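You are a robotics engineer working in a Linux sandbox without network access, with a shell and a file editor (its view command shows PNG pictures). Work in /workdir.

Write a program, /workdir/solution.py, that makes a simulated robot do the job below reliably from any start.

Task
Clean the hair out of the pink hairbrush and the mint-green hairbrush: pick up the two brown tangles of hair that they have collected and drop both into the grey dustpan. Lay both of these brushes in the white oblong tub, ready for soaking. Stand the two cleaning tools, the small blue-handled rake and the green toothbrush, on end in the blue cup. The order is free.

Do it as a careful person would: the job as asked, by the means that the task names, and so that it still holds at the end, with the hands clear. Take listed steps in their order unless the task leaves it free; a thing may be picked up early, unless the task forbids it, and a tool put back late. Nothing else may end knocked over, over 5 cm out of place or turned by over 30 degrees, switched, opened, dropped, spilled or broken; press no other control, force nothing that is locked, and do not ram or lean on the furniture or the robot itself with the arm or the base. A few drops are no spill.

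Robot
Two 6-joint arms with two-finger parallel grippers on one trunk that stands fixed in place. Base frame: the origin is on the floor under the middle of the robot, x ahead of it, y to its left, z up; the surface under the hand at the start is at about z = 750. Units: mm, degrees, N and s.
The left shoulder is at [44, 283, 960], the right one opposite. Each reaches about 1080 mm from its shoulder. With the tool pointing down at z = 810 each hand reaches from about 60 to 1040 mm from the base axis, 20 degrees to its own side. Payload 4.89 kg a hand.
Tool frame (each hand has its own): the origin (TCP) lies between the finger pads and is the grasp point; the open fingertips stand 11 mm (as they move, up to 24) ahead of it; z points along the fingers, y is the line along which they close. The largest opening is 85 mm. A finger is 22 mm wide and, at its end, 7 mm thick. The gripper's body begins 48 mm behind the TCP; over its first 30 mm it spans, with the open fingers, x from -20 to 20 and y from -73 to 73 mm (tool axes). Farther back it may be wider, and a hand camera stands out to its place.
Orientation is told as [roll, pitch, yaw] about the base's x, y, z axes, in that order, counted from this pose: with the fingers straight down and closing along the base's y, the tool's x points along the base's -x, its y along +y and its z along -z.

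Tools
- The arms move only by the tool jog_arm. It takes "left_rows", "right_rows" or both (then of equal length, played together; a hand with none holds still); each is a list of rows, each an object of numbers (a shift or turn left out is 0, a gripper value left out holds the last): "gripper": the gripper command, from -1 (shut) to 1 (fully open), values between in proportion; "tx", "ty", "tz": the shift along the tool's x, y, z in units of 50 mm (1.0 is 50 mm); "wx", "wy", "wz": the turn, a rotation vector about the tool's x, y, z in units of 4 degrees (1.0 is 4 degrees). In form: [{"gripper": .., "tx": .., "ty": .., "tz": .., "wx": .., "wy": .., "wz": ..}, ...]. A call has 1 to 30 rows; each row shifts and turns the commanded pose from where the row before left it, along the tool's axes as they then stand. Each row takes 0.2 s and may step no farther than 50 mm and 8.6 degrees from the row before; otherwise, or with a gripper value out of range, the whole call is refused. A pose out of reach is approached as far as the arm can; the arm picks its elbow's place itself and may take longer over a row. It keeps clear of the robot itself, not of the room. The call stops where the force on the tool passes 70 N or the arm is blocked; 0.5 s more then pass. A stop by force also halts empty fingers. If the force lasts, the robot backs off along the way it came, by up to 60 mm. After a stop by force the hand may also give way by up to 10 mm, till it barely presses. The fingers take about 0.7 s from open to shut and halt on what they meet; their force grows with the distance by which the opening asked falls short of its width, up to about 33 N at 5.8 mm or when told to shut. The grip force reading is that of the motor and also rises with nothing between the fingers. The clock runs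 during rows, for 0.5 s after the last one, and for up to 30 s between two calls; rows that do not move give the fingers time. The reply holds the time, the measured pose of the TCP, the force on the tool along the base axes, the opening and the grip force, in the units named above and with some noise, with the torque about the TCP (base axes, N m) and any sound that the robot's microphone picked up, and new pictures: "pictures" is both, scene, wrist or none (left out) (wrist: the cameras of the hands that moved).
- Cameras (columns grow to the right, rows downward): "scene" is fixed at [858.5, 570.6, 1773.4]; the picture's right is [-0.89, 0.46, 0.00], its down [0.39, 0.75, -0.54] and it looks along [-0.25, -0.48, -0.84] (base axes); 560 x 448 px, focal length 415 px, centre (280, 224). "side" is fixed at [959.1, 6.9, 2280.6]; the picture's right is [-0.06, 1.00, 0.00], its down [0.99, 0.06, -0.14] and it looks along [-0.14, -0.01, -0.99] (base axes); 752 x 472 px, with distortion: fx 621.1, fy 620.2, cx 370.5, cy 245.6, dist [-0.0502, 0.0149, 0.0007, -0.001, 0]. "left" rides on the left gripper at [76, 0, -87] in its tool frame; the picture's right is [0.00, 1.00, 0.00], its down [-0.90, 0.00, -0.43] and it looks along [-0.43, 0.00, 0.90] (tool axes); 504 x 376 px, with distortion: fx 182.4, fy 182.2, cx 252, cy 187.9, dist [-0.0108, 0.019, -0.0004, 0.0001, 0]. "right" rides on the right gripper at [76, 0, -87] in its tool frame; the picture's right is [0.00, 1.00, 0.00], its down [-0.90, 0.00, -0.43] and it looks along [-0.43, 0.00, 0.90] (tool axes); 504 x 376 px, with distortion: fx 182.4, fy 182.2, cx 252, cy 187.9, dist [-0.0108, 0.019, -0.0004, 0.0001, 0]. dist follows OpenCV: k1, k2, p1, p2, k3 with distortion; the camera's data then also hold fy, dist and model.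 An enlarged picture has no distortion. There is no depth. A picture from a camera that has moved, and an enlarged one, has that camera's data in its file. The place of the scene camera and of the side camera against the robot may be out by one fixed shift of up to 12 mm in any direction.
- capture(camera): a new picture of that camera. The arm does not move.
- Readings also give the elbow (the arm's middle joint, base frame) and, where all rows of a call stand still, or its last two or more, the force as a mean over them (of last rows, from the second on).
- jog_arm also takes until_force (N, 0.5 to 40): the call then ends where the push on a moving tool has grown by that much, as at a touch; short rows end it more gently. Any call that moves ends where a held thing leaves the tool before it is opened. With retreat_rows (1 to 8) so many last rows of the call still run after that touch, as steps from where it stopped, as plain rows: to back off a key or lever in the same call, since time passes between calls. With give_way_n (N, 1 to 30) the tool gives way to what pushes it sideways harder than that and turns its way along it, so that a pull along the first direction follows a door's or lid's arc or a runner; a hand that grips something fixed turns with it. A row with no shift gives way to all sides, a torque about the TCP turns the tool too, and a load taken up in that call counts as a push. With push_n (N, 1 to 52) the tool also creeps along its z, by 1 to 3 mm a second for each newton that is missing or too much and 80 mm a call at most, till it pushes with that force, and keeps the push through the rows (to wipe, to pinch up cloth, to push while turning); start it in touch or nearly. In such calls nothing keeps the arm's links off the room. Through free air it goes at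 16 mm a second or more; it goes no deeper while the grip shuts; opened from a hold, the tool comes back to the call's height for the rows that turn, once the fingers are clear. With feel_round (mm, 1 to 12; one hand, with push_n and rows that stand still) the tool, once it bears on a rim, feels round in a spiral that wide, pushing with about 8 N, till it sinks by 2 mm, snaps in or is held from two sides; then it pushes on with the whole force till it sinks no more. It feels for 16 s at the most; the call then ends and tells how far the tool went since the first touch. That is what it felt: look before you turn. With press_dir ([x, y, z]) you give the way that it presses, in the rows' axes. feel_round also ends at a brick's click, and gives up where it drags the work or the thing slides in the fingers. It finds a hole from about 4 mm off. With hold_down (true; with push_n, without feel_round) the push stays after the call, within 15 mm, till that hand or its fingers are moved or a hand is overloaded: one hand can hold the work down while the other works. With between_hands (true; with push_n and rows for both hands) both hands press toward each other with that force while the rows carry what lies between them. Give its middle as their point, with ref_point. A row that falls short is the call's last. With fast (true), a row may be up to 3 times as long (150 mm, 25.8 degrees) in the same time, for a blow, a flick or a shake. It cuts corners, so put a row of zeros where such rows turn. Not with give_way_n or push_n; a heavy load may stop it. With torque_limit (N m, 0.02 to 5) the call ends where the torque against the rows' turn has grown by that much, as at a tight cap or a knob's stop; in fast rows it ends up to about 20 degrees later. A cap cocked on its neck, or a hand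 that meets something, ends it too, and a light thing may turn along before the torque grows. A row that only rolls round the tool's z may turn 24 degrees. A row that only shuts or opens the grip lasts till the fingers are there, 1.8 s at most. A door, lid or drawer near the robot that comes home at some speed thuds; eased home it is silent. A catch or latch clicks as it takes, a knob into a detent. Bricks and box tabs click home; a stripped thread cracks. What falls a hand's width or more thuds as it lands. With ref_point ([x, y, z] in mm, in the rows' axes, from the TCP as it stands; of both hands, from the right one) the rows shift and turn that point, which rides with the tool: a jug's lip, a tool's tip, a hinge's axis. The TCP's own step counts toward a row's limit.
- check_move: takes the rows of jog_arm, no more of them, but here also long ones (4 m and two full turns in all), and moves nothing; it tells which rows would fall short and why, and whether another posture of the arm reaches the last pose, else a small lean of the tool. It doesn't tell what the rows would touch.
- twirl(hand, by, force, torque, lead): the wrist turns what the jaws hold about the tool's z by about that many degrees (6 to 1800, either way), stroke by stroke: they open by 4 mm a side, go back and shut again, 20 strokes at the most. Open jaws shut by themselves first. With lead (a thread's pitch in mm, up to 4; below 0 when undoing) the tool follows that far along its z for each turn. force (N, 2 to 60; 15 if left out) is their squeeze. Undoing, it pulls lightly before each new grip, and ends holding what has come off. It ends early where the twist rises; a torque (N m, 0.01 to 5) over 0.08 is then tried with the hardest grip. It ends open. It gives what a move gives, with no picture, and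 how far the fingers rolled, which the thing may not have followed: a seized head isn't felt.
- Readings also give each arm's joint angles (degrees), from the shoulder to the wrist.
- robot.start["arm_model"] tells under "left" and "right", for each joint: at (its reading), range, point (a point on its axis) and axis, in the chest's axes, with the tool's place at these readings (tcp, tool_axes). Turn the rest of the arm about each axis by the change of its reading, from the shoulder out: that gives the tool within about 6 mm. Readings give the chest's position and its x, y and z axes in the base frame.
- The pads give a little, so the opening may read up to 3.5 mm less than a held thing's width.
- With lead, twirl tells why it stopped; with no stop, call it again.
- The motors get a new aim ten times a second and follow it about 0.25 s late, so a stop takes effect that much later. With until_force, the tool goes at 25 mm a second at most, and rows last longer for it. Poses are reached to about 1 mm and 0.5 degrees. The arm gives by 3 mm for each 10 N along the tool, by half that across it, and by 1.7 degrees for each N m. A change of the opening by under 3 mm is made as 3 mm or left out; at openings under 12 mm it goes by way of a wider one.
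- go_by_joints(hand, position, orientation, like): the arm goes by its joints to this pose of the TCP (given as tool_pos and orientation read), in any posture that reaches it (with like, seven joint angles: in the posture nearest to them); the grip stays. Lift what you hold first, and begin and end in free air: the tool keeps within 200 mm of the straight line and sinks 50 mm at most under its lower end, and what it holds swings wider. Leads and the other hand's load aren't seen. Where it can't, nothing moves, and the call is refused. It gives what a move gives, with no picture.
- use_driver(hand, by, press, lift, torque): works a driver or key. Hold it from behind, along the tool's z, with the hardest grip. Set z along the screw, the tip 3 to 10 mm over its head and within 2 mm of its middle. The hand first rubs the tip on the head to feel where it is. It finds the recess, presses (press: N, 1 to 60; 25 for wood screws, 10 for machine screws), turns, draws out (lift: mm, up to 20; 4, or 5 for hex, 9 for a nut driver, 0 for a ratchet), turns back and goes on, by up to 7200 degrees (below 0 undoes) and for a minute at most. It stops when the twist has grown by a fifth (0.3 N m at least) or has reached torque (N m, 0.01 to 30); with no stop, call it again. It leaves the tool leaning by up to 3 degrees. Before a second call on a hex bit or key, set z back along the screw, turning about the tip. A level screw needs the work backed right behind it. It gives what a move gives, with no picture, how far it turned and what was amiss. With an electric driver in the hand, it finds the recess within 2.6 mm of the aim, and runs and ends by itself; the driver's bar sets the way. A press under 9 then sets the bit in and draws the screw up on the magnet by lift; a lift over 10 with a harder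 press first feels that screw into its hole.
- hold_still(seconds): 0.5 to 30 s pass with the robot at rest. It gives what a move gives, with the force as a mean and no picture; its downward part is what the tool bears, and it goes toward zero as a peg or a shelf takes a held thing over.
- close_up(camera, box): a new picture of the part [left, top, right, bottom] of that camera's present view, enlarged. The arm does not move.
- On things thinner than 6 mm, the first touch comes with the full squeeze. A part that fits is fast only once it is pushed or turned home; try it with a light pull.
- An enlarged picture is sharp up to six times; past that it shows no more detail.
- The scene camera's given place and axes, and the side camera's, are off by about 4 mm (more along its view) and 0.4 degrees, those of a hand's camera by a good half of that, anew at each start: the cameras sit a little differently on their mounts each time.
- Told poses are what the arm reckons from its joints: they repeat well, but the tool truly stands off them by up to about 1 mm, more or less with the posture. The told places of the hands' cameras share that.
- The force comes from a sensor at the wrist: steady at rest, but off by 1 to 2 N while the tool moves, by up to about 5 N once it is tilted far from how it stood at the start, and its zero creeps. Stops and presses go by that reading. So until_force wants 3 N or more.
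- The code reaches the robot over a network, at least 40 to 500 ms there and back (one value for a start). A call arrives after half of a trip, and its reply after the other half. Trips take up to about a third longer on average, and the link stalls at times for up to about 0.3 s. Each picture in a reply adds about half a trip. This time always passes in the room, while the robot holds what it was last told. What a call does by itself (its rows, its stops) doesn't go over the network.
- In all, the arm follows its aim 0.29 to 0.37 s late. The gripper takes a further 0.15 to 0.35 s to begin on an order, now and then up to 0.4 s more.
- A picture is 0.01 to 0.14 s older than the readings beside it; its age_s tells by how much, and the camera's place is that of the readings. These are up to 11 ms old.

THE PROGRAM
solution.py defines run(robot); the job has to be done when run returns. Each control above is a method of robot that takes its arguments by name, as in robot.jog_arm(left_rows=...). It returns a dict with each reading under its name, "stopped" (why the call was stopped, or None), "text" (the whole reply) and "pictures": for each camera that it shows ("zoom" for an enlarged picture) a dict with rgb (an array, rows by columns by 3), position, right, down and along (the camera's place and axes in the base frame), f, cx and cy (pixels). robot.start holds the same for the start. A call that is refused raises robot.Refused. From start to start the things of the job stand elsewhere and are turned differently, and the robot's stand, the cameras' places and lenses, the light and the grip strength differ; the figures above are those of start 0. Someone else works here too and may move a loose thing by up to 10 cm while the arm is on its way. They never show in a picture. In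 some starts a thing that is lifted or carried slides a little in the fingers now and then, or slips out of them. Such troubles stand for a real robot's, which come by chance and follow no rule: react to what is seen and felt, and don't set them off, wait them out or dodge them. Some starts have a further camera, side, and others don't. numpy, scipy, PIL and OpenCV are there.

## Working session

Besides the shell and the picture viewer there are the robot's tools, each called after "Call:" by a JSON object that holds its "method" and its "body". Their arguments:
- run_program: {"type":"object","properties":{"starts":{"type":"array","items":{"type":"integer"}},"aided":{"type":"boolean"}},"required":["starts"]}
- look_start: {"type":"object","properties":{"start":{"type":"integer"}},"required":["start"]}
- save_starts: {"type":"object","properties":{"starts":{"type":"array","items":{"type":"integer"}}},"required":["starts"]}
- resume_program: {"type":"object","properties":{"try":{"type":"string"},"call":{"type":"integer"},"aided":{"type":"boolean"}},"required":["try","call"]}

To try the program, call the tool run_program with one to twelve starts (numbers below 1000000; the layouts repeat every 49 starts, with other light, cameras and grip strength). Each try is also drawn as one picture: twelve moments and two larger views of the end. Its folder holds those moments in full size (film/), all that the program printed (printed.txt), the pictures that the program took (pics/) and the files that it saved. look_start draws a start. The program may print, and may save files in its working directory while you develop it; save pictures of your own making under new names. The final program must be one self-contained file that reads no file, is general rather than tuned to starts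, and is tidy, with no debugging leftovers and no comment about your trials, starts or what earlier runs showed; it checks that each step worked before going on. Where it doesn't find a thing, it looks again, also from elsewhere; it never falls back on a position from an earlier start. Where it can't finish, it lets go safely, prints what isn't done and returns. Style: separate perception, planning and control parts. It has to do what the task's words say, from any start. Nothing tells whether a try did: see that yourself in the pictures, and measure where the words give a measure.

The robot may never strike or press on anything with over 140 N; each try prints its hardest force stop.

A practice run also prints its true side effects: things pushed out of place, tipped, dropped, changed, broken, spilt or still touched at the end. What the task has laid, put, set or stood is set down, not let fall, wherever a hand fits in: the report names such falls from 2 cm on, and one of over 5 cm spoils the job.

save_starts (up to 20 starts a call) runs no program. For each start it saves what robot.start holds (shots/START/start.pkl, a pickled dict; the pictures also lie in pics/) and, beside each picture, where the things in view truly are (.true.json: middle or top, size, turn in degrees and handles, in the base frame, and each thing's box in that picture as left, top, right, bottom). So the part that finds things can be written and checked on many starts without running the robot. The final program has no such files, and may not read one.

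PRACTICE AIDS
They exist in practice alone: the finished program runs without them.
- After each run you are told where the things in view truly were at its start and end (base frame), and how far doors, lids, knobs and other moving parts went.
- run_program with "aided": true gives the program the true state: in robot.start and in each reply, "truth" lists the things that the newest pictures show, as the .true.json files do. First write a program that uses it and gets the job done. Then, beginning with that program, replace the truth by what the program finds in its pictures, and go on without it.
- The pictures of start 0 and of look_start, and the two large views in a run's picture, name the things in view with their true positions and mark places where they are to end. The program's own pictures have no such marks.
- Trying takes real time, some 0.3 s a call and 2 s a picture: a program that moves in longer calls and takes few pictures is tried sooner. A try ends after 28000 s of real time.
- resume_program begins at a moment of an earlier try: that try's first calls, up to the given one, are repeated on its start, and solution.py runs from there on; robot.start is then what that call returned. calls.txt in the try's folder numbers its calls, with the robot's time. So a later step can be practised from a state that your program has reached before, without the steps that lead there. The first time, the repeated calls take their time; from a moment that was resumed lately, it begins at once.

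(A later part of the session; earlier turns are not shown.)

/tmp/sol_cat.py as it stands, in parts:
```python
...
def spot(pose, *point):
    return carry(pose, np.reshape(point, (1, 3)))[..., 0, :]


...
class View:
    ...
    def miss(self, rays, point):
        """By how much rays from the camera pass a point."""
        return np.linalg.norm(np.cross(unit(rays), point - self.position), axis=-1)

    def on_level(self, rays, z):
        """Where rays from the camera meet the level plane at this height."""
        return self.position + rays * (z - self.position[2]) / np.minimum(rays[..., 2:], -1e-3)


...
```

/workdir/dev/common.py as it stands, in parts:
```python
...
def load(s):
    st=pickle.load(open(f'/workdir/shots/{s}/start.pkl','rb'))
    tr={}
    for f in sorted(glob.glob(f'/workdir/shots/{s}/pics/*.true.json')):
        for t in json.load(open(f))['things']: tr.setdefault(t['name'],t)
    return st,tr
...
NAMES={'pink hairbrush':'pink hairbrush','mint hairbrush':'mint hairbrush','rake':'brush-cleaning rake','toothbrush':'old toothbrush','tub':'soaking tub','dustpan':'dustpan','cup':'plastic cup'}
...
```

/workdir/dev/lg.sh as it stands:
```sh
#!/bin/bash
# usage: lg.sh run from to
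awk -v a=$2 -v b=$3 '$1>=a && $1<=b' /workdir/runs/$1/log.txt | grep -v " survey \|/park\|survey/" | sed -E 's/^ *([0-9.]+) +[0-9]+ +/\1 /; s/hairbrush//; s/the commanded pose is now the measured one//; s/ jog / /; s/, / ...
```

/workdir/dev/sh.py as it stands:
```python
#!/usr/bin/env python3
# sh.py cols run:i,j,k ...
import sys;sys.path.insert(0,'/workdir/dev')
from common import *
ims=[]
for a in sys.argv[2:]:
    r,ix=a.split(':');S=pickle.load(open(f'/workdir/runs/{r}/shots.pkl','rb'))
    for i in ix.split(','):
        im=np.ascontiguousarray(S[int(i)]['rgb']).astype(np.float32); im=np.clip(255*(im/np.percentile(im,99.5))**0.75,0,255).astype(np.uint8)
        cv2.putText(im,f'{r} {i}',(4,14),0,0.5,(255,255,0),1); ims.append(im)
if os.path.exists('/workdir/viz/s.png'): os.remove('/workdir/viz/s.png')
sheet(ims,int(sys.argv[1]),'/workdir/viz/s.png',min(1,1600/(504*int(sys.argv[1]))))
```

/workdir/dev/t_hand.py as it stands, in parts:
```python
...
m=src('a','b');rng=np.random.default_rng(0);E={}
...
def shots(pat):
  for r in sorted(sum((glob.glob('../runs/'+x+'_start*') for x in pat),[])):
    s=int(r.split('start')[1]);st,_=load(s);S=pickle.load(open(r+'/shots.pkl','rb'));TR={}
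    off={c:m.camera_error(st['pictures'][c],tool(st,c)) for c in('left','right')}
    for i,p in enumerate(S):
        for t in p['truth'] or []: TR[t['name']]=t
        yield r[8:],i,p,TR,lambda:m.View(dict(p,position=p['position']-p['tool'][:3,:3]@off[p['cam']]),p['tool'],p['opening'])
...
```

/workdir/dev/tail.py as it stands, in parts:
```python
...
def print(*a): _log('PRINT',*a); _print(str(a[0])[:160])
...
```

View /workdir/shots/1/pics/000_side.png

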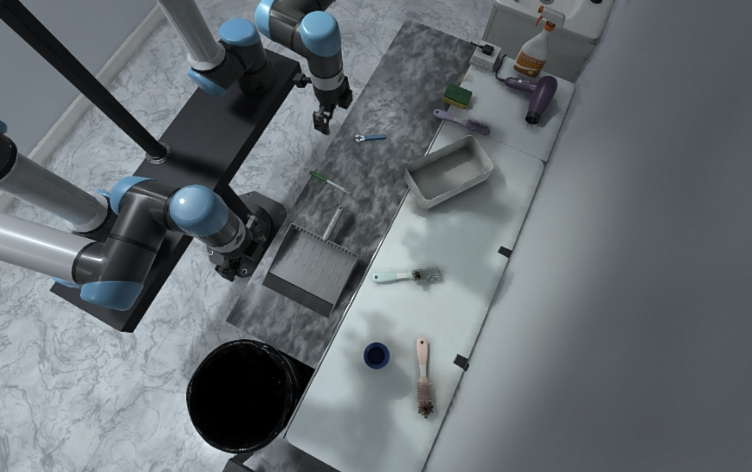

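```bash
cd /workdir/dev; ./lg.sh 013_start1 272 420 170 | grep -v "capture\|close_up\|locate [tdrm]" | head -60; ./lg.sh 013_start1 670 800 170 | grep -v "close_up\|locate [dpm]\|locate tub" | head -50
```

```text
275.2 #162 l 16 let_go_safely [600.3 440.8 877.8] [0 28 31] w 18.1 F [-0.6 1.6 -0.6] 
279.0 #163 l 5 let_go_safely/hover [577.3 426.8 801.3] [0 28 31] w 18.1 F [-1.0 1.5 0.0] 
280.7 #164 l 6 let_go_safely/feel [578.0 427.2 780.8] [0 28 31] w 18.1 F [-0.8 2.0 -0.5] stopped in row 6 (left hand): the force on the tool changed by as much as was ask
282.7 #165 l 1 let_go_safely [577.9 427.1 781.0] [0 28 31] w 39.7 F [-1.0 1.8 -0.3] 
284.0 #166 l 7 let_go_safely/withdraw [599.7 440.9 876.1] [0 28 31] w 39.7 F [-1.2 2.4 0.3] 
288.5 TRUTH brush-cleaning rake ([531.0 399.0 757.0] -149.0 0)
296.6 locate cup [ 887. -270.  750.] 3 score 0.96 err 2.0 -1.8 0.0
296.6 locate pink  [1042. -260.  750.] -62 score 0.88 err 4.3 3.6 1.1
296.6 tangles [([921 -5 794] 'mint ') ([1080 -340 780] 'pink hairbrush')] true [[1080 -340 781] [924 3 787]]
318.4 propped rake [530. 400. 751.] -149 pitch -1 score 1.00 err 0.5 -1.0 -0.5
339.2 tangles [([919 -2 794] 'mint ')] true [[1080 -340 781] [924 3 787]]
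347.8 tangles [([1079 -340 780] 'pink ')] true [[1080 -340 781] [924 3 787]]
347.8 #204 r 17 pick_up [516.2 176.9 876.9] [0 28 -2] w 85.3 F [-2.5 0.1 -0.8] 
352.5 #206 r 5 pick_up/hover [491.5 180.9 802.0] [0 28 -2] w 31.5 F [-2.8 1.1 -0.4] 
354.9 #208 r 6 pick_up/feel [492.4 180.0 775.9] [0 28 -2] w 31.5 F [-3.3 0.9 0.0] stopped in row 6 (right hand): the force on the tool changed by as much as was asked; th
357.8 #209 r 1 pick_up [492.6 180.5 776.3] [0 28 -2] w 10.7 F [-2.6 2.7 1.9] 
359.3 #210 r 7 pick_up/withdraw [516.6 179.0 875.8] [0 28 -2] w 10.7 F [-2.6 1.0 -1.0] 
361.3 #211 r 14 put_down [828.9 -321.2 1005.1] [0 -40 0] w 10.7 F [4.4 -1.0 -0.9] 
364.9 TRUTH old toothbrush ([840.0 -321.0 983.0] 0.0 68)
364.9 locate cup [ 887. -269.  750.] 1 score 1.03 err 1.7 -1.3 0.0
364.9 #213 r 4 put_down/hover [863.9 -268.4 984.4] [0 -62 0] w 10.7 F [4.8 -2.2 -1.3] 
366.8 TRUTH old toothbrush ([882.0 -268.0 968.0] 21.0 90)
366.8 #215 r 24 put_down/feel [865.2 -268.8 869.7] [0 -62 0] w 10.7 F [4.8 -2.0 -1.4] 
372.7 TRUTH old toothbrush ([883.0 -268.0 854.0] 91.0 90)
372.7 #217 r 1 put_down/leave_in_cup [865.2 -268.8 869.9] [1 -62 0] w 36.3 F [4.8 -1.9 -1.4] 
374.6 #218 r 8 put_down/leave_in_cup/withdraw [767.7 -269.3 921.6] [1 -62 0] w 36.3 F [5.4 -2.2 -1.3] 
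377.0 #219 r 8 put_down/leave_in_cup/look_into_cup [881.2 -269.9 1071.0] [0 -20 10] w 85.3 F [2.0 -0.7 -0.3] 
379.3 TRUTH old toothbrush ([896.0 -284.0 840.0] -58.0 70)
379.3 #222 r 2 put_down/leave_in_cup/look_into_cup [856.1 -193.5 1059.5] [0 -10 10] w 85.3 F [1.3 -1.0 -0.1] 
380.7 #225 r 4 put_down/leave_in_cup/look_into_cup [884.9 -351.4 1060.8] [0 -10 10] w 85.3 F [1.5 -0.3 0.5] 
382.7 locate cup [ 886. -269.  750.] -1 score 0.87 err 1.2 -0.8 0.0
382.7 standing {'toothbrush': 149}
386.8 #229 l 19 pinch [900.1 -4.9 895.8] [0 -15 4] w 85.3 F [-0.1 -0.1 -0.6] 
391.5 tangles [([916 -1 794] 'mint ')] true [[1080 -340 781] [924 3 787]]
391.5 #231 l 3 pinch/hover [906.1 -1.1 840.6] [0 -15 3] w 54.4 F [0.2 0.1 -0.8] 
394.4 #233 l 9 pinch/feel [905.5 -1.9 800.7] [0 -15 2] w 54.4 F [0.7 0.1 0.4] 
397.0 #234 l 1 pinch [905.8 -1.9 802.3] [0 -15 2] w 0.8 F [-0.4 0.5 3.3] 
398.7 #235 l 7 pinch/withdraw [897.0 -2.7 893.1] [0 -15 2] w 0.4 F [0.6 0.5 -0.6] 
400.8 TRUTH long hair tangle ([915.0 -1.0 881.0] None None)
400.8 TRUTH mint  ([868.0 -17.0 764.0] 9.0 0)
400.8 #237 l 7 drop_in_dustpan [626.9 -107.6 936.7] [0 0 -30] w 0.4 F [0.1 0.9 0.0] 
403.5 TRUTH long hair tangle ([640.0 -114.0 920.0] None None)
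403.5 #239 l 4 drop_in_dustpan/hover [625.4 -105.9 867.8] [0 0 -30] w 0.4 F [-0.4 0.8 -0.2] 
406.1 TRUTH long hair tangle ([639.0 -112.0 851.0] None None)
406.1 #241 l 15 drop_in_dustpan/feel [625.5 -106.1 797.9] [0 0 -30] w 0.4 F [-0.5 0.7 -0.3] 
410.6 #242 l 1 drop_in_dustpan [625.5 -105.9 797.8] [0 0 -30] w 54.0 F [-0.3 0.7 -0.1] 
412.4 #243 l 10 drop_in_dustpan/withdraw [625.6 -105.3 937.3] [0 0 -30] w 54.0 F [-0.2 0.3 -0.5] 
415.1 TRUTH long hair tangle ([641.0 -109.0 759.0] None None)
415.1 tangles [([641 -109 760] 'dustpan')] true [[1080 -340 781] [641 -109 759]]
415.1 PRINT hair tangle: no way to the pink 
679.1 locate cup [ 887. -271.  750.] -1 score 0.83 err 2.4 -2.1 0.0
679.1 locate rake [ 948. -298.  750.] -40 score 0.29 err 90.2 -1.4 -16.7
679.1 locate toothbrush [735. 752. 750.] -90 score 0.47 err 1032.9 -182.2 161.3
679.1 tangles [([641 -108 760] 'dustpan') ([1080 -341 780] 'pink ')] true [[1080 -340 781] [641 -109 759]]
702.2 tangles [([1079 -340 780] 'pink ')] true [[1080 -340 781] [641 -109 759]]
714.1 locate cup [ 887. -271.  750.] -1 score 0.83 err 2.1 -2.1 0.0
714.1 locate rake [ 949. -296.  750.] -40 score 0.27 err 90.4 0.4 -17.3
714.1 locate toothbrush [733. 752. 750.] -91 score 0.53 err 1033.5 -180.2 160.2
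714.1 tangles [([641 -109 760] 'dustpan') ([1081 -340 780] 'pink ')] true [[1080 -340 781] [641 -109 759]]
736.2 tangles [([1079 -340 780] 'pink ')] true [[1080 -340 781] [641 -109 759]]
740.3 #418 l 12 pick_up [732.9 792.5 876.0] [0 28 89] w 85.3 F [-0.1 0.4 0.3] 
743.5 #419 capture left pick_up shot 204
743.5 locate toothbrush [773. 663. 750.] 177 score 0.38 err 936.3 -188.8 68.3
743.5 PRINT toothbrush: the toothbrush is no longer where it was
756.7 locate cup [ 887. -271.  750.] -3 score 0.85 err 2.4 -1.9 0.0
756.7 locate rake [ 937. -320.  750.] -50 score 0.34 err 88.4 -26.0 -26.9
756.7 locate toothbrush [ 947. -307.  750.] 134 score 0.42 err -37.6 -37.6 24.9
756.7 tangles [([642 -109 760] 'dustpan') ([1078 -341 780] 'pink ')] true [[1080 -340 781] [641 -109 759]]
756.7 locate toothbrush [943. 336. 750.] 54 score 0.28 err 571.6 -243.4 -54.6
756.7 locate toothbrush [732. 750. 750.] -88 score 0.57 err 1032.5 -178.4 162.7
756.7 locate toothbrush [475. -25. 750.] 86 score 0.32 err 382.8 316.8 -22.6
756.7 locate toothbrush [ 947. -307.  750.] 134 score 0.42 err -37.6 -37.6 24.9
784.7 locate toothbrush [712. 734. 750.] -95 score 0.26 err 1023.3 -155.1 156.4
784.7 propped toothbrush [709. 734. 781.] -88 pitch 17 score 0.40 err 1024.8 -152.1 162.8
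```

```bash
cd /workdir/dev; for s in 2 10; do grep -n "PRINT\|look_into_cup shot\|standing" ../runs/013_start$s/log.txt | grep -v capture | cut -c1-150 | head -24; done; python3 - <<'E'
from common import *
import collections
Y=collections.defaultdict(list)
for s in range(35):
    st,tr=load(s)
    for n,t in tr.items(): Y[n].append(list(t.get('centre',t.get('top')))+list(t.get('size',[0,0,0])))
for n,v in Y.items():
    v=np.array(v);print(n,len(v),v.min(0)[:3],v.max(0))
E
```

```text
139: 195.4  467 #94 close_up right put_down/leave_in_cup/look_into_cup shot 33
142: 197.3  473 #97 close_up right put_down/leave_in_cup/look_into_cup shot 35
145: 200.5  480 #100 close_up right put_down/leave_in_cup/look_into_cup shot 37
147: 200.5  480       standing {'rake': -32}
171: 237.8  559 #118 close_up right put_down/leave_in_cup/look_into_cup shot 44
174: 239.8  564 #121 close_up right put_down/leave_in_cup/look_into_cup shot 46
177: 242.1  569 #124 close_up right put_down/leave_in_cup/look_into_cup shot 48
179: 242.1  570       standing {'rake': -31}
180: 242.1  570 PRINT toothbrush: it is not seen in the cup
227: 315.4  718 #155 close_up right survey/search/look_into_cup shot 66
230: 317.4  723 #158 close_up right survey/search/look_into_cup shot 68
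233: 319.6  727 #161 close_up right survey/search/look_into_cup shot 70
235: 319.6  727       standing {'rake': -32}
236: 319.6  727 PRINT toothbrush: the toothbrush was not found
282: 385.9  866 #191 close_up right survey/search/look_into_cup shot 88
285: 387.9  871 #194 close_up right survey/search/look_into_cup shot 90
288: 390.2  876 #197 close_up right survey/search/look_into_cup shot 92
290: 390.2  877       standing {'rake': -31}
291: 390.2  877 PRINT toothbrush: the toothbrush was not found
338: 451.3  993 #228 close_up right survey/search/look_into_cup shot 110
341: 453.3  997 #231 close_up right survey/search/look_into_cup shot 112
344: 455.5 1001 #234 close_up right survey/search/look_into_cup shot 114
346: 455.5 1001       standing {'rake': -31}
347: 455.5 1001 PRINT toothbrush: the toothbrush was not found
44:  52.0  136 PRINT hair tangle: there is no room to pinch it
167: 222.3  508 #112 close_up right put_down/leave_in_cup/look_into_cup shot 43
170: 224.2  512 #115 close_up right put_down/leave_in_cup/look_into_cup shot 45
173: 226.4  518 #118 close_up right put_down/leave_in_cup/look_into_cup shot 47
175: 226.4  518       standing {'rake': -42}
184: 240.9  544 PRINT toothbrush: it is not in the fingers
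223: 301.1  663 PRINT toothbrush: it is not in the fingers
300: 416.3  895 #206 close_up right put_down/leave_in_cup/look_into_cup shot 83
303: 418.1  900 #209 close_up right put_down/leave_in_cup/look_into_cup shot 85
306: 420.4  904 #212 close_up right put_down/leave_in_cup/look_into_cup shot 87
308: 420.4  905       standing {'rake': -43}
309: 420.4  905 PRINT toothbrush: it is not seen in the cup
356: 485.0 1026 #243 close_up right survey/search/look_into_cup shot 105
359: 487.0 1030 #246 close_up right survey/search/look_into_cup shot 107
362: 489.1 1034 #249 close_up right survey/search/look_into_cup shot 109
364: 489.1 1035       standing {'rake': -40}
365: 489.1 1035 PRINT toothbrush: the toothbrush was not found
411: 549.6 1141 #279 close_up right survey/search/look_into_cup shot 127
414: 551.5 1145 #282 close_up right survey/search/look_into_cup shot 129
417: 554.5 1149 #285 close_up right survey/search/look_into_cup shot 131
419: 554.5 1150       standing {'rake': -43}
420: 554.5 1150 PRINT toothbrush: the toothbrush was not found
467: 620.4 1252 #316 close_up right survey/search/look_into_cup shot 149
470: 622.3 1256 #319 close_up right survey/search/look_into_cup shot 151
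round hair tangle 35 [ 649. -464.  781.] [1106.   80.  781.    0.    0.    0.]
dustpan 35 [ 341. -332.  782.] [626.  27. 782. 343. 245.  64.]
long hair tangle 35 [ 590. -161.  794.] [1062.  204.  794.    0.    0.    0.]
pink hairbrush 35 [ 602. -375.  764.] [1080.   -6.  764.  224.   48.   29.]
soaking tub 35 [480. -43. 753.] [938. 504. 753. 250. 130.]
mint hairbrush 35 [ 586. -146.  764.] [1060.  235.  764.  224.   48.   29.]
brush-cleaning rake 35 [293. -14. 757.] [680. 411. 757. 122.  38.  14.]
plastic cup 35 [ 497. -420.  800.] [1118.  -78.  800.   74.   72.  100.]
old toothbrush 35 [276.  -5. 758.] [701. 470. 758. 190.  15.  17.]
```

```bash
cd /workdir/dev; python3 sh.py 3 013_start2:44,46,48 013_start10:83,85,87
```

```text
(no output)
```

View /workdir/viz/s.png

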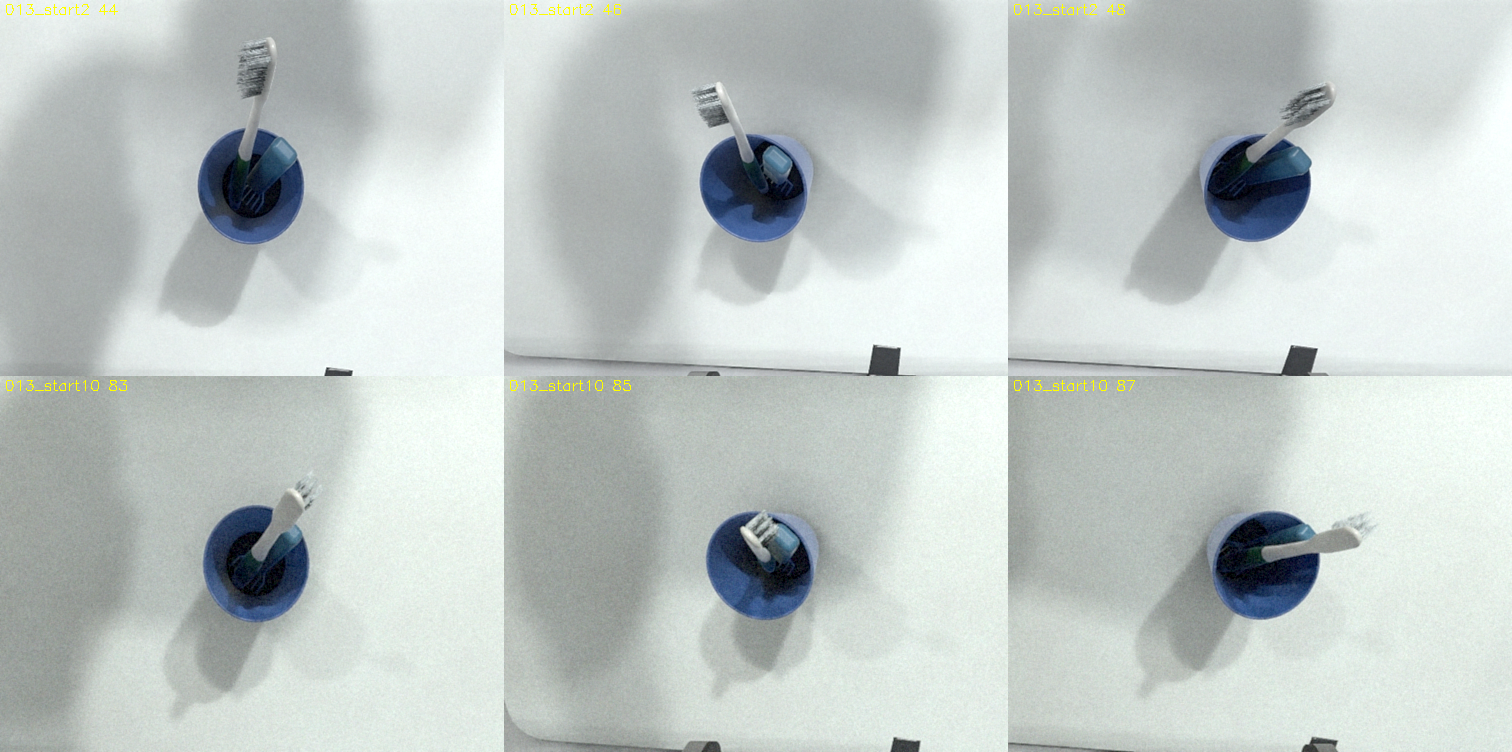

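```bash
cd /workdir/dev; cat > t_cup.py <<'E'
from t_hand import *
import sys
last=None
for r,i,p,TR,V in shots(sys.argv[1:]):
    if ('look_into_cup' in p['tag'] or 'leave_in_cup' in p['tag']) and p['f']>250 and 'cup' in p['poses']:
        if r in('013_start2','013_start10','013_start1') and i>150: continue
        v=V();rim=m.spot(p['poses']['cup'],0,0,100)
        rgb=cv2.GaussianBlur(p['rgb'].astype(np.float32),(0,0),1.0);seen=v.maps['seen']>0
        lit=rgb[seen&(rgb[...,1]>=np.percentile(rgb[...,1][seen],35))]+1
        lv=np.log(rgb/np.median(lit/lit[:,1:2],axis=0)+4);red,blue=lv[...,0]-lv[...,1],lv[...,2]-lv[...,1]
        rel=rgb[...,1]/np.median(lit[:,1])
        mouth=np.linalg.norm(v.on_level(v.rays,rim[2])-rim,axis=2)<29
        k=((rim-v.position)@v.axes[2])**2/np.prod(v.focal)
        w=[int(k*(mouth&(rel>t)&(abs(red)<.15)&(abs(blue)<.15)).sum()) for t in(0.2,0.35,0.5)]
        near=v.miss(v.rays,rim)<52
        a=[int(k*(near*v.maps[c]*(v.maps[c]>.5)).sum()) for c in('green','steel')]
        st=[n[:4] for n in('rake','toothbrush') if TR[NAMES[n]]['centre'][2]>790]
        print(r,i,st,'white',w,'green,steel',a,'lit',int(np.median(lit[:,1])))
E
python3 t_cup.py 013
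```

```text
013_start0 65 ['rake'] white [0, 0, 0] green,steel [0, 422] lit 117
013_start0 67 ['rake'] white [0, 0, 0] green,steel [0, 647] lit 124
013_start0 69 ['rake'] white [0, 0, 0] green,steel [0, 503] lit 116
013_start0 76 ['rake', 'toot'] white [6, 6, 6] green,steel [319, 550] lit 129
013_start0 78 ['rake', 'toot'] white [0, 0, 0] green,steel [370, 764] lit 122
013_start0 80 ['rake', 'toot'] white [4, 4, 4] green,steel [344, 668] lit 123
013_start1 104 ['toot'] white [126, 126, 125] green,steel [352, 38] lit 132
013_start1 106 ['toot'] white [137, 134, 127] green,steel [393, 34] lit 126
013_start1 108 ['toot'] white [115, 112, 108] green,steel [295, 22] lit 122
013_start10 43 ['rake'] white [0, 0, 0] green,steel [0, 537] lit 144
013_start10 45 ['rake'] white [0, 0, 0] green,steel [0, 277] lit 116
013_start10 47 ['rake'] white [0, 0, 0] green,steel [0, 646] lit 130
013_start10 83 ['rake', 'toot'] white [282, 255, 103] green,steel [0, 421] lit 138
013_start10 85 ['rake', 'toot'] white [481, 386, 305] green,steel [0, 275] lit 123
013_start10 87 ['rake', 'toot'] white [297, 265, 82] green,steel [22, 389] lit 137
013_start10 105 ['rake', 'toot'] white [294, 269, 68] green,steel [0, 377] lit 128
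013_start10 107 ['rake', 'toot'] white [468, 392, 303] green,steel [0, 275] lit 117
013_start10 109 ['rake', 'toot'] white [317, 293, 123] green,steel [14, 406] lit 140
013_start10 127 ['rake', 'toot'] white [274, 254, 67] green,steel [0, 436] lit 136
013_start10 129 ['rake', 'toot'] white [478, 388, 318] green,steel [0, 262] lit 126
013_start10 131 ['rake', 'toot'] white [297, 270, 96] green,steel [20, 403] lit 140
013_start10 149 ['rake', 'toot'] white [300, 273, 96] green,steel [0, 387] lit 140
013_start2 33 ['rake'] white [0, 0, 0] green,steel [0, 523] lit 121
013_start2 35 ['rake'] white [2, 1, 0] green,steel [0, 293] lit 118
013_start2 37 ['rake'] white [0, 0, 0] green,steel [0, 638] lit 130
013_start2 44 ['rake', 'toot'] white [106, 98, 8] green,steel [29, 558] lit 126
013_start2 46 ['rake', 'toot'] white [94, 86, 27] green,steel [0, 382] lit 123
013_start2 48 ['rake', 'toot'] white [123, 109, 18] green,steel [27, 631] lit 128
013_start2 66 ['rake', 'toot'] white [110, 100, 21] green,steel [23, 571] lit 130
013_start2 68 ['rake', 'toot'] white [88, 82, 21] green,steel [0, 389] lit 117
013_start2 70 ['rake', 'toot'] white [124, 106, 24] green,steel [23, 638] lit 136
013_start2 88 ['rake', 'toot'] white [111, 99, 12] green,steel [24, 557] lit 128
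013_start2 90 ['rake', 'toot'] white [86, 78, 10] green,steel [0, 369] lit 119
013_start2 92 ['rake', 'toot'] white [120, 107, 14] green,steel [17, 616] lit 129
013_start2 110 ['rake', 'toot'] white [111, 100, 21] green,steel [26, 540] lit 123
013_start2 112 ['rake', 'toot'] white [87, 81, 16] green,steel [0, 405] lit 120
013_start2 114 ['rake', 'toot'] white [124, 106, 20] green,steel [26, 629] lit 128
013_start2 132 ['rake', 'toot'] white [108, 98, 15] green,steel [29, 556] lit 131
013_start2 134 ['rake', 'toot'] white [89, 82, 18] green,steel [0, 370] lit 114
013_start2 136 ['rake', 'toot'] white [118, 102, 19] green,steel [21, 639] lit 130
013_start20 33 ['rake'] white [0, 0, 0] green,steel [0, 496] lit 122
013_start20 35 ['rake'] white [3, 2, 0] green,steel [0, 276] lit 103
013_start20 37 ['rake'] white [0, 0, 0] green,steel [0, 586] lit 117
013_start20 67 ['rake', 'toot'] white [78, 66, 52] green,steel [34, 653] lit 118
013_start20 69 ['rake', 'toot'] white [94, 64, 51] green,steel [202, 344] lit 110
013_start20 71 ['rake', 'toot'] white [69, 68, 57] green,steel [23, 695] lit 124
013_start4 42 ['rake'] white [0, 0, 0] green,steel [0, 656] lit 109
013_start4 44 ['rake'] white [0, 0, 0] green,steel [0, 318] lit 118
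013_start4 46 ['rake'] white [0, 0, 0] green,steel [0, 772] lit 94
013_start7 38 ['rake'] white [0, 0, 0] green,steel [0, 426] lit 115
013_start7 40 ['rake'] white [0, 0, 0] green,steel [0, 420] lit 125
013_start7 42 ['rake'] white [0, 0, 0] green,steel [0, 362] lit 108
013_start7 68 ['rake', 'toot'] white [30, 30, 29] green,steel [293, 481] lit 116
013_start7 70 ['rake', 'toot'] white [30, 30, 27] green,steel [331, 546] lit 118
013_start7 72 ['rake', 'toot'] white [29, 29, 27] green,steel [324, 520] lit 122
013_start8 55 ['rake'] white [1, 0, 0] green,steel [0, 287] lit 149
013_start8 57 ['rake'] white [0, 0, 0] green,steel [0, 394] lit 139
013_start8 59 ['rake'] white [0, 0, 0] green,steel [0, 422] lit 153
013_start8 66 ['rake', 'toot'] white [36, 36, 34] green,steel [216, 359] lit 158
013_start8 68 ['rake', 'toot'] white [32, 32, 31] green,steel [309, 524] lit 138
013_start8 70 ['rake', 'toot'] white [33, 32, 32] green,steel [233, 527] lit 137
```

```bash
cd /workdir/dev; grep PRINT ../runs/013_start{0,7,8,20}/log.txt | cut -c8-120; ./lg.sh 013_start10 20 135 150 | grep -v "capture\|close_up\|locate [tdrc]" | head -60; ./lg.sh 013_start10 226 305 150 | grep -v "capture\|close_up\|locate [pmdrc]\|locate tub\|tangles"
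```

```text
/013_start0/log.txt:  36.0  125 PRINT hair tangle: the brush came up with the hair
/013_start0/log.txt: 376.2  987 PRINT The job is done.
/013_start7/log.txt: 250.5  602 PRINT toothbrush: it is not in the fingers
/013_start7/log.txt: 391.7  925 PRINT The job is done.
/013_start8/log.txt: 121.7  300 PRINT hair tangle: it stayed behind
/013_start8/log.txt: 175.3  442 PRINT hair tangle: it stayed behind
/013_start8/log.txt: 369.5  879 PRINT hair tangle: it stayed behind
/013_start8/log.txt: 424.4  994 PRINT hair tangle: it stayed behind
/013_start8/log.txt: 628.1 1402 PRINT The job is done.
/013_start20/log.txt: 345.3  822 PRINT toothbrush: the cup has moved
/013_start20/log.txt: 502.1 1136 PRINT The job is done.
23.3 #10 r 12 pinch [962.1 -155.8 894.6] [12 0 -94] w 85.2 F [-0.4 0.0 -0.4] 
26.6 locate mint  [ 986. -129.  750.] -82 score 0.86 err 0.4 1.0 -0.2
26.6 tangles [([984 -159 794] 'mint ')] true [[694 -296 781] [984 -161 794]]
26.6 #12 r 3 pinch/hover [970.2 -157.1 841.0] [12 0 -92] w 54.4 F [-0.2 -0.3 -0.4] 
28.6 #14 r 9 pinch/feel [979.3 -157.2 800.2] [12 0 -92] w 54.4 F [0.0 0.9 -0.1] 
31.4 #15 r 1 pinch [979.5 -157.2 802.4] [12 0 -92] w 1.2 F [0.5 -0.2 3.1] 
33.4 #16 r 7 pinch/withdraw [962.1 -155.8 892.6] [12 0 -92] w 0.9 F [-0.2 0.4 -0.6] 
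35.5 TRUTH long hair tangle ([964.0 -164.0 884.0] None None)
35.5 TRUTH mint  ([980.0 -129.0 764.0] -85.0 0)
35.5 #18 r 16 drop_in_dustpan [400.4 -51.4 936.7] [0 0 30] w 0.9 F [0.0 0.4 0.5] 
40.3 TRUTH long hair tangle ([407.0 -48.0 928.0] None None)
40.3 #20 r 4 drop_in_dustpan/hover [401.6 -48.2 867.8] [0 0 30] w 0.9 F [0.2 0.4 0.8] 
42.6 TRUTH long hair tangle ([408.0 -45.0 859.0] None None)
42.6 #22 r 15 drop_in_dustpan/feel [401.6 -48.2 796.9] [0 0 30] w 0.9 F [-0.1 -0.6 -0.5] 
47.3 #23 r 1 drop_in_dustpan [401.6 -48.3 796.9] [0 0 30] w 54.4 F [-0.3 -0.6 -0.4] 
49.2 #24 r 10 drop_in_dustpan/withdraw [400.6 -49.0 937.5] [0 0 30] w 54.4 F [-0.2 0.1 -0.1] 
52.0 TRUTH long hair tangle ([422.0 -20.0 758.0] None None)
52.0 tangles [([421 -21 760] 'dustpan')] true [[694 -296 781] [422 -20 758]]
52.0 PRINT hair tangle: there is no room to pinch it
62.3 locate mint  [ 978. -130.  750.] -87 score 0.69 err 1.0 -1.6 -2.2
62.3 locate pink  [ 600. -305.  750.] 6 score 0.92 err -1.5 1.3 1.2
62.3 tangles [([693 -292 780] 'pink ') ([421 -20 760] 'dustpan')] true [[694 -296 781] [422 -20 758]]
81.4 tangles [([693 -294 780] 'pink ')] true [[694 -296 781] [422 -20 758]]
81.4 #44 r 3 pinch [695.0 -295.6 895.4] [0 0 6] w 85.2 F [-0.4 0.1 -0.5] 
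84.3 locate pink  [ 602. -305.  750.] 5 score 0.98 err -0.2 0.9 -0.2
84.3 tangles [([692 -296 780] 'pink ')] true [[694 -296 781] [422 -20 758]]
84.3 #46 r 3 pinch/hover [693.6 -295.0 840.8] [0 0 5] w 54.4 F [-0.5 1.0 0.1] 
86.3 #48 r 9 pinch/feel [693.9 -295.2 800.7] [0 0 4] w 54.4 F [-0.1 0.3 0.6] 
89.2 #49 r 1 pinch [694.1 -295.2 802.7] [0 0 4] w 1.2 F [-0.3 -0.1 4.7] 
91.0 #50 r 7 pinch/withdraw [693.6 -295.5 893.1] [0 0 5] w 1.2 F [0.5 -0.1 -0.7] 
93.1 TRUTH round hair tangle ([695.0 -296.0 880.0] None None)
93.1 #52 r 8 drop_in_dustpan [411.9 -140.8 938.7] [0 0 15] w 1.2 F [-0.4 -0.2 0.6] 
96.3 TRUTH round hair tangle ([414.0 -141.0 925.0] None None)
96.3 #54 r 4 drop_in_dustpan/hover [412.3 -137.9 866.5] [0 0 15] w 1.2 F [-0.3 0.1 0.6] 
98.7 TRUTH round hair tangle ([414.0 -138.0 853.0] None None)
98.7 #56 r 15 drop_in_dustpan/feel [412.5 -138.1 797.5] [0 0 15] w 1.2 F [-0.2 -0.2 0.6] 
103.4 #57 r 1 drop_in_dustpan [412.5 -138.1 797.5] [0 0 15] w 54.4 F [0.0 -0.1 0.8] 
105.0 #58 r 10 drop_in_dustpan/withdraw [411.7 -137.8 937.9] [0 0 15] w 54.4 F [0.0 -0.3 -0.4] 
107.8 TRUTH round hair tangle ([410.0 -137.0 759.0] None None)
107.8 tangles [([410 -136 760] 'dustpan')] true [[410 -137 759] [422 -20 758]]
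107.8 #60 r 13 pick_up [960.5 -132.2 883.8] [10 10 -85] w 85.2 F [-0.8 0.0 -0.4] 
111.9 locate mint  [ 982. -129.  750.] -84 score 0.87 err 0.3 1.7 0.6
111.9 #62 r 5 pick_up/hover [973.3 -123.6 805.6] [10 10 -83] w 44.4 F [-0.8 -0.3 0.8] 
115.1 #64 r 6 pick_up/feel [977.3 -122.5 781.3] [10 10 -83] w 44.4 F [-1.2 0.2 0.4] 
117.8 #65 r 1 pick_up [977.0 -122.6 781.0] [10 10 -83] w 21.6 F [-1.1 -0.6 0.2] 
119.8 #66 r 8 pick_up/withdraw [964.3 -132.7 884.8] [10 10 -82] w 21.6 F [-0.2 -0.5 -0.2] 
122.2 #67 r 9 put_down [753.3 203.5 960.0] [20 10 -109] w 21.6 F [-0.4 -0.2 -0.7] 
124.8 TRUTH mint  ([757.0 195.0 945.0] -114.0 8)
124.8 #69 r 6 put_down/hover [676.4 242.4 878.6] [20 10 -108] w 21.6 F [-0.5 -0.4 -0.5] 
127.6 TRUTH mint  ([681.0 233.0 863.0] -113.0 8)
127.6 #71 r 20 put_down/feel [707.6 230.9 789.0] [20 10 -108] w 21.6 F [-0.4 -0.5 -0.4] 
132.9 #72 r 1 put_down [707.5 230.8 789.0] [20 10 -108] w 33.2 F [-0.3 0.2 0.2] 
134.3 #73 r 15 put_down/withdraw [751.9 206.2 960.5] [20 10 -108] w 33.2 F [-0.7 0.5 0.2] 
226.4 standing {'rake': -42}
226.4 #119 r 17 pick_up [423.7 187.0 878.2] [0 0 129] w 85.2 F [-0.4 0.0 0.3] 
232.3 locate toothbrush [409. 205. 750.] -52 score 0.91 err -2.4 -1.8 0.2
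232.3 #121 r 5 pick_up/hover [420.3 191.4 798.8] [0 0 129] w 35.2 F [-0.6 0.0 0.7] 
234.8 #123 r 6 pick_up/feel [419.6 190.1 773.4] [0 0 128] w 35.2 F [-0.9 0.2 0.2] 
237.4 #124 r 1 pick_up [420.0 190.4 774.8] [0 0 128] w 13.9 F [-1.0 -0.8 2.7] 
238.7 #125 r 7 pick_up/withdraw [419.8 190.8 878.1] [0 0 128] w 0.0 F [-0.8 -0.1 -0.3] stopped in row 7 (right hand): the held thing left the tool; 
240.9 PRINT toothbrush: it is not in the fingers
240.9 #126 r 1 let_go_safely/withdraw [419.9 190.7 879.2] [0 0 128] w 0.0 F [-0.7 0.4 -0.2] 
246.1 TRUTH old toothbrush ([422.0 188.0 758.0] 131.0 0)
255.0 locate toothbrush [421. 185. 750.] -49 score 0.91 err 1.7 -2.3 0.4
280.3 locate toothbrush [420. 190. 750.] -49 score 0.95 err -2.6 0.1 0.2
280.3 propped toothbrush [420. 190. 751.] -49 pitch 0 score 0.95 err -2.4 -0.0 0.2
280.3 #145 r 10 pick_up [432.4 177.2 879.4] [0 0 131] w 85.2 F [-0.2 0.7 -0.1] 
292.8 locate toothbrush [418. 189. 750.] -49 score 0.93 err -3.4 -1.8 0.4
292.8 #147 r 5 pick_up/hover [430.1 175.1 798.5] [0 0 131] w 35.2 F [-0.2 0.4 -0.1] 
295.3 #149 r 6 pick_up/feel [430.2 176.1 774.6] [0 0 131] w 35.2 F [-0.9 0.3 0.2] 
298.0 #150 r 1 pick_up [430.0 176.1 774.8] [0 0 131] w 13.9 F [-1.0 0.1 0.2] 
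299.6 #151 r 7 pick_up/withdraw [430.0 176.1 841.7] [0 0 131] w 0.0 F [-0.4 -0.1 -0.2] stopped in row 5 (right hand): the held thing left the tool; 
301.1 PRINT toothbrush: it is not in the fingers
301.1 #152 r 3 let_go_safely/withdraw [430.1 176.0 879.2] [0 0 131] w 0.0 F [-1.1 0.8 0.1] 
```

```bash
cd /workdir/dev; ./lg.sh 013_start10 0 22 250 | grep "tangles\|locate"; ./lg.sh 013_start7 236 262 150 | grep -v "capture\|close_up\|locate [pmdrc]\|locate tub\|tangles"; ./lg.sh 013_start8 0 180 170 | grep -v "close_up\|locate [tdrc]\|drop_in"
```

```text
8.7 locate tub [682. 230. 750.] 68 score 1.07 err 1.6 1.6 -0.1
8.7 locate dustpan [450. -90. 750.] -173 score 0.88 err -0.4 0.1 -0.0
8.7 locate cup [ 811. -350.  750.] -3 score 0.94 err 0.1 2.2 0.0
8.7 locate mint  [ 984. -130.  750.] -84 score 0.67 err 0.9 -1.3 -2.2
8.7 locate pink  [ 600. -304.  750.] 6 score 0.93 err -1.9 1.9 1.2
8.7 locate rake [409. 345. 750.] 180 score 0.85 err 1.2 3.1 -0.2
8.7 locate toothbrush [411. 201. 750.] -52 score 0.77 err 1.9 -3.0 0.3
8.7 tangles [([696 -296 756] None) ([983 -158 794] 'mint ')] true [[694 -296 781] [984 -161 794]]
239.6 locate toothbrush [702. 222. 750.] -19 score 0.92 err 1.2 -0.1 0.3
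239.6 #122 r 5 pick_up/hover [688.5 227.4 800.8] [0 28 161] w 31.7 F [1.8 -0.7 -0.4] 
242.0 #124 r 6 pick_up/feel [688.9 226.2 776.7] [0 28 161] w 31.7 F [1.5 -0.5 -0.2] 
244.5 #125 r 1 pick_up [688.9 226.2 776.6] [0 28 161] w 10.8 F [1.3 -0.9 0.0] 
246.0 #126 r 7 pick_up/withdraw [662.8 235.7 876.4] [0 28 161] w 10.8 F [1.6 -0.5 -0.8] 
248.1 #127 r 21 put_down [802.2 47.1 935.9] [-28 6 94] w 0.0 F [0.7 -0.2 -0.8] stopped in row 9 (right hand): the held thing left the tool; 
250.5 PRINT toothbrush: it is not in the fingers
253.8 TRUTH old toothbrush ([801.0 84.0 758.0] 118.0 0)
260.9 locate toothbrush [801.  86. 750.] -62 score 0.79 err -1.3 0.8 -0.4
0.0 camera {'left': [0.2 -0.4 -3.0] 'right': [-1.3 0.4 2.6]}
10.9 locate mint  [1056.   89.  750.] 98 score 0.72 err 0.4 4.5 2.1
10.9 locate pink  [1014. -119.  750.] 11 score 0.84 err -2.0 -0.5 -1.2
10.9 tangles [([1057 121 794] 'mint ') ([1100 -97 780] 'pink hairbrush')] true [[1106 -97 781] [1062 121 794]]
26.0 #10 r 9 draw_nearer [948.4 -133.6 893.3] [0 -20 17] w 85.1 F [0.0 -2.1 0.7] 
28.9 #11 capture right draw_nearer shot 4
28.9 locate pink  [1016. -117.  750.] 12 score 0.92 err 0.1 1.1 0.3
28.9 #12 r 5 draw_nearer/hover [969.4 -127.2 809.2] [0 -20 18] w 0.0 F [0.6 -1.0 -0.4] 
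32.8 #13 capture right draw_nearer shot 5
32.8 #14 r 6 draw_nearer/feel [969.6 -127.0 789.4] [0 -20 18] w 0.0 F [0.7 -1.4 0.5] stopped in row 6 (right hand): the force on the tool changed by as much as was asked;
36.6 #15 r 17 draw_nearer [844.8 -161.1 789.1] [0 -20 18] w 0.0 F [2.0 -0.2 6.2] 
41.1 #16 r 8 draw_nearer/withdraw [824.0 -166.4 888.6] [0 -20 18] w 0.0 F [0.7 -1.5 -0.5] 
43.8 #17 r 1 draw_nearer [824.0 -166.4 888.7] [0 -20 18] w 85.1 F [0.5 -1.8 -0.8] 
46.0 #18 capture right draw_nearer shot 6
46.0 TRUTH round hair tangle ([981.0 -131.0 781.0] None None)
46.0 TRUTH pink  ([891.0 -152.0 764.0] 12.0 0)
46.0 locate pink  [ 890. -151.  750.] 12 score 0.93 err -0.4 1.0 0.3
46.0 tangles [([977 -130 780] 'pink ')] true [[981 -131 781] [1062 121 794]]
46.0 #19 r 4 pinch [963.3 -131.8 894.4] [0 -15 12] w 85.1 F [0.4 -1.1 -0.4] 
49.4 #20 capture right pinch shot 7
49.4 locate pink  [ 890. -149.  750.] 14 score 0.98 err -0.4 3.1 2.2
49.4 tangles [([978 -132 780] 'pink ')] true [[981 -131 781] [1062 121 794]]
49.4 #21 r 3 pinch/hover [974.2 -132.9 841.3] [0 -15 14] w 54.4 F [0.9 -0.5 -0.7] 
52.4 #22 capture right pinch shot 8
52.4 #23 r 9 pinch/feel [973.5 -133.0 800.4] [0 -15 14] w 54.4 F [1.1 0.0 0.0] 
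56.0 #24 r 1 pinch [973.4 -132.4 802.0] [0 -15 14] w 2.6 F [0.4 0.0 2.6] 
58.6 #25 r 7 pinch/withdraw [965.4 -134.7 893.5] [0 -15 14] w 2.9 F [0.2 -1.1 -0.8] 
61.0 #26 capture right pinch shot 9
61.0 TRUTH round hair tangle ([976.0 -133.0 878.0] None None)
61.0 TRUTH pink  ([897.0 -156.0 764.0] 13.0 0)
65.1 TRUTH round hair tangle ([548.0 -137.0 921.0] None None)
68.6 TRUTH round hair tangle ([549.0 -139.0 851.0] None None)
78.7 TRUTH round hair tangle ([546.0 -141.0 759.0] None None)
78.7 tangles [([548 -139 760] 'dustpan')] true [[546 -141 759] [1062 121 794]]
83.4 #36 l 20 draw_nearer [996.4 61.2 872.3] [-45 0 72] w 85.1 F [1.9 0.3 -0.8] 
88.7 #37 capture left draw_nearer shot 13
88.7 locate mint  [1056.   86.  750.] 100 score 0.74 err -2.2 4.6 4.3
88.7 #38 l 3 draw_nearer [1005.9 182.3 901.0] [-25 0 72] w 85.1 F [1.3 -0.2 -0.9] 
91.8 #39 capture left draw_nearer shot 14
91.8 locate mint  [1058.   85.  750.] 98 score 0.90 err -4.0 2.1 1.9
91.8 #40 l 5 draw_nearer/hover [1035.0 172.8 820.5] [-25 0 71] w 0.0 F [1.4 -0.4 -0.1] 
95.1 #41 capture left draw_nearer shot 15
95.1 #42 l 6 draw_nearer/feel [1041.5 170.7 801.4] [-25 0 72] w 0.0 F [1.8 -0.7 0.2] stopped in row 6 (left hand): the force on the tool changed by as much as was asked; 
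98.7 #43 l 17 draw_nearer [928.8 235.5 800.6] [-26 0 72] w 0.0 F [3.2 -2.0 5.8] 
103.2 #44 l 8 draw_nearer/withdraw [900.0 245.5 897.5] [-24 0 72] w 0.0 F [1.0 -0.6 -0.5] 
105.8 #45 l 1 draw_nearer [899.6 245.4 897.8] [-24 0 72] w 85.1 F [0.8 -0.6 -0.5] 
107.8 #46 capture left draw_nearer shot 16
107.8 TRUTH long hair tangle ([955.0 187.0 794.0] None None)
107.8 TRUTH mint  ([954.0 154.0 764.0] 98.0 0)
107.8 locate mint  [955. 151. 750.] 98 score 0.93 err -3.4 -0.1 -0.3
107.8 tangles [([956 184 794] 'mint ')] true [[546 -141 759] [955 187 794]]
107.8 #47 l 4 pinch [945.3 182.8 896.4] [-6 0 88] w 85.1 F [0.5 -0.5 -0.1] 
110.9 #48 capture left pinch shot 17
110.9 locate mint  [957. 153. 750.] 96 score 0.87 err -1.3 -2.4 -1.7
110.9 tangles [([956 182 794] 'mint ')] true [[546 -141 759] [955 187 794]]
110.9 #49 l 3 pinch/hover [949.1 180.9 840.6] [-6 0 86] w 54.4 F [1.0 -0.4 0.3] 
113.6 #50 capture left pinch shot 18
113.6 #51 l 9 pinch/feel [953.3 179.9 801.5] [-6 0 86] w 54.4 F [0.7 -0.5 0.1] 
117.2 #52 l 1 pinch [953.1 179.6 802.1] [-6 0 86] w 0.0 F [0.3 -0.7 1.8] 
119.3 #53 l 7 pinch/withdraw [946.4 180.7 895.3] [-6 0 86] w 0.0 F [0.9 -0.4 -0.1] 
121.7 #54 capture left pinch shot 19
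121.7 TRUTH long hair tangle ([968.0 190.0 793.0] None None)
121.7 TRUTH mint  ([963.0 153.0 764.0] 94.0 0)
121.7 PRINT hair tangle: it stayed behind
125.8 TRUTH long hair tangle ([967.0 184.0 794.0] None None)
136.1 locate mint  [960. 153. 750.] 97 score 0.73 err 0.2 3.1 2.5
136.1 locate pink  [ 895. -154.  750.] 13 score 0.94 err -1.4 2.0 -0.1
136.1 tangles [([546 -139 760] 'dustpan') ([965 182 794] 'mint ')] true [[546 -141 759] [967 184 794]]
158.9 tangles [([968 182 794] 'mint ')] true [[546 -141 759] [967 184 794]]
158.9 #73 l 13 pinch [947.7 180.9 892.9] [-12 0 86] w 85.1 F [0.5 -0.7 -0.5] 
164.0 #74 capture left pinch shot 30
164.0 locate mint  [964. 151. 750.] 94 score 0.88 err -1.6 -0.7 -0.2
164.0 tangles [([967 179 794] 'mint ')] true [[546 -141 759] [967 184 794]]
164.0 #75 l 4 pinch/hover [953.1 177.0 839.3] [-12 0 84] w 54.4 F [1.2 -1.2 -0.5] 
167.1 #76 capture left pinch shot 31
167.1 #77 l 9 pinch/feel [962.6 176.1 799.5] [-12 0 84] w 54.4 F [0.5 -0.4 -0.1] 
170.5 #78 l 1 pinch [962.7 176.3 799.5] [-12 0 84] w 0.0 F [0.3 -1.0 -0.3] 
172.7 #79 l 7 pinch/withdraw [946.7 178.5 893.4] [-12 0 84] w 0.0 F [0.2 0.0 -1.2] 
175.3 #80 capture left pinch shot 32
175.3 TRUTH long hair tangle ([990.0 180.0 794.0] None None)
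175.3 TRUTH mint  ([981.0 150.0 764.0] 84.0 0)
175.3 PRINT hair tangle: it stayed behind
```

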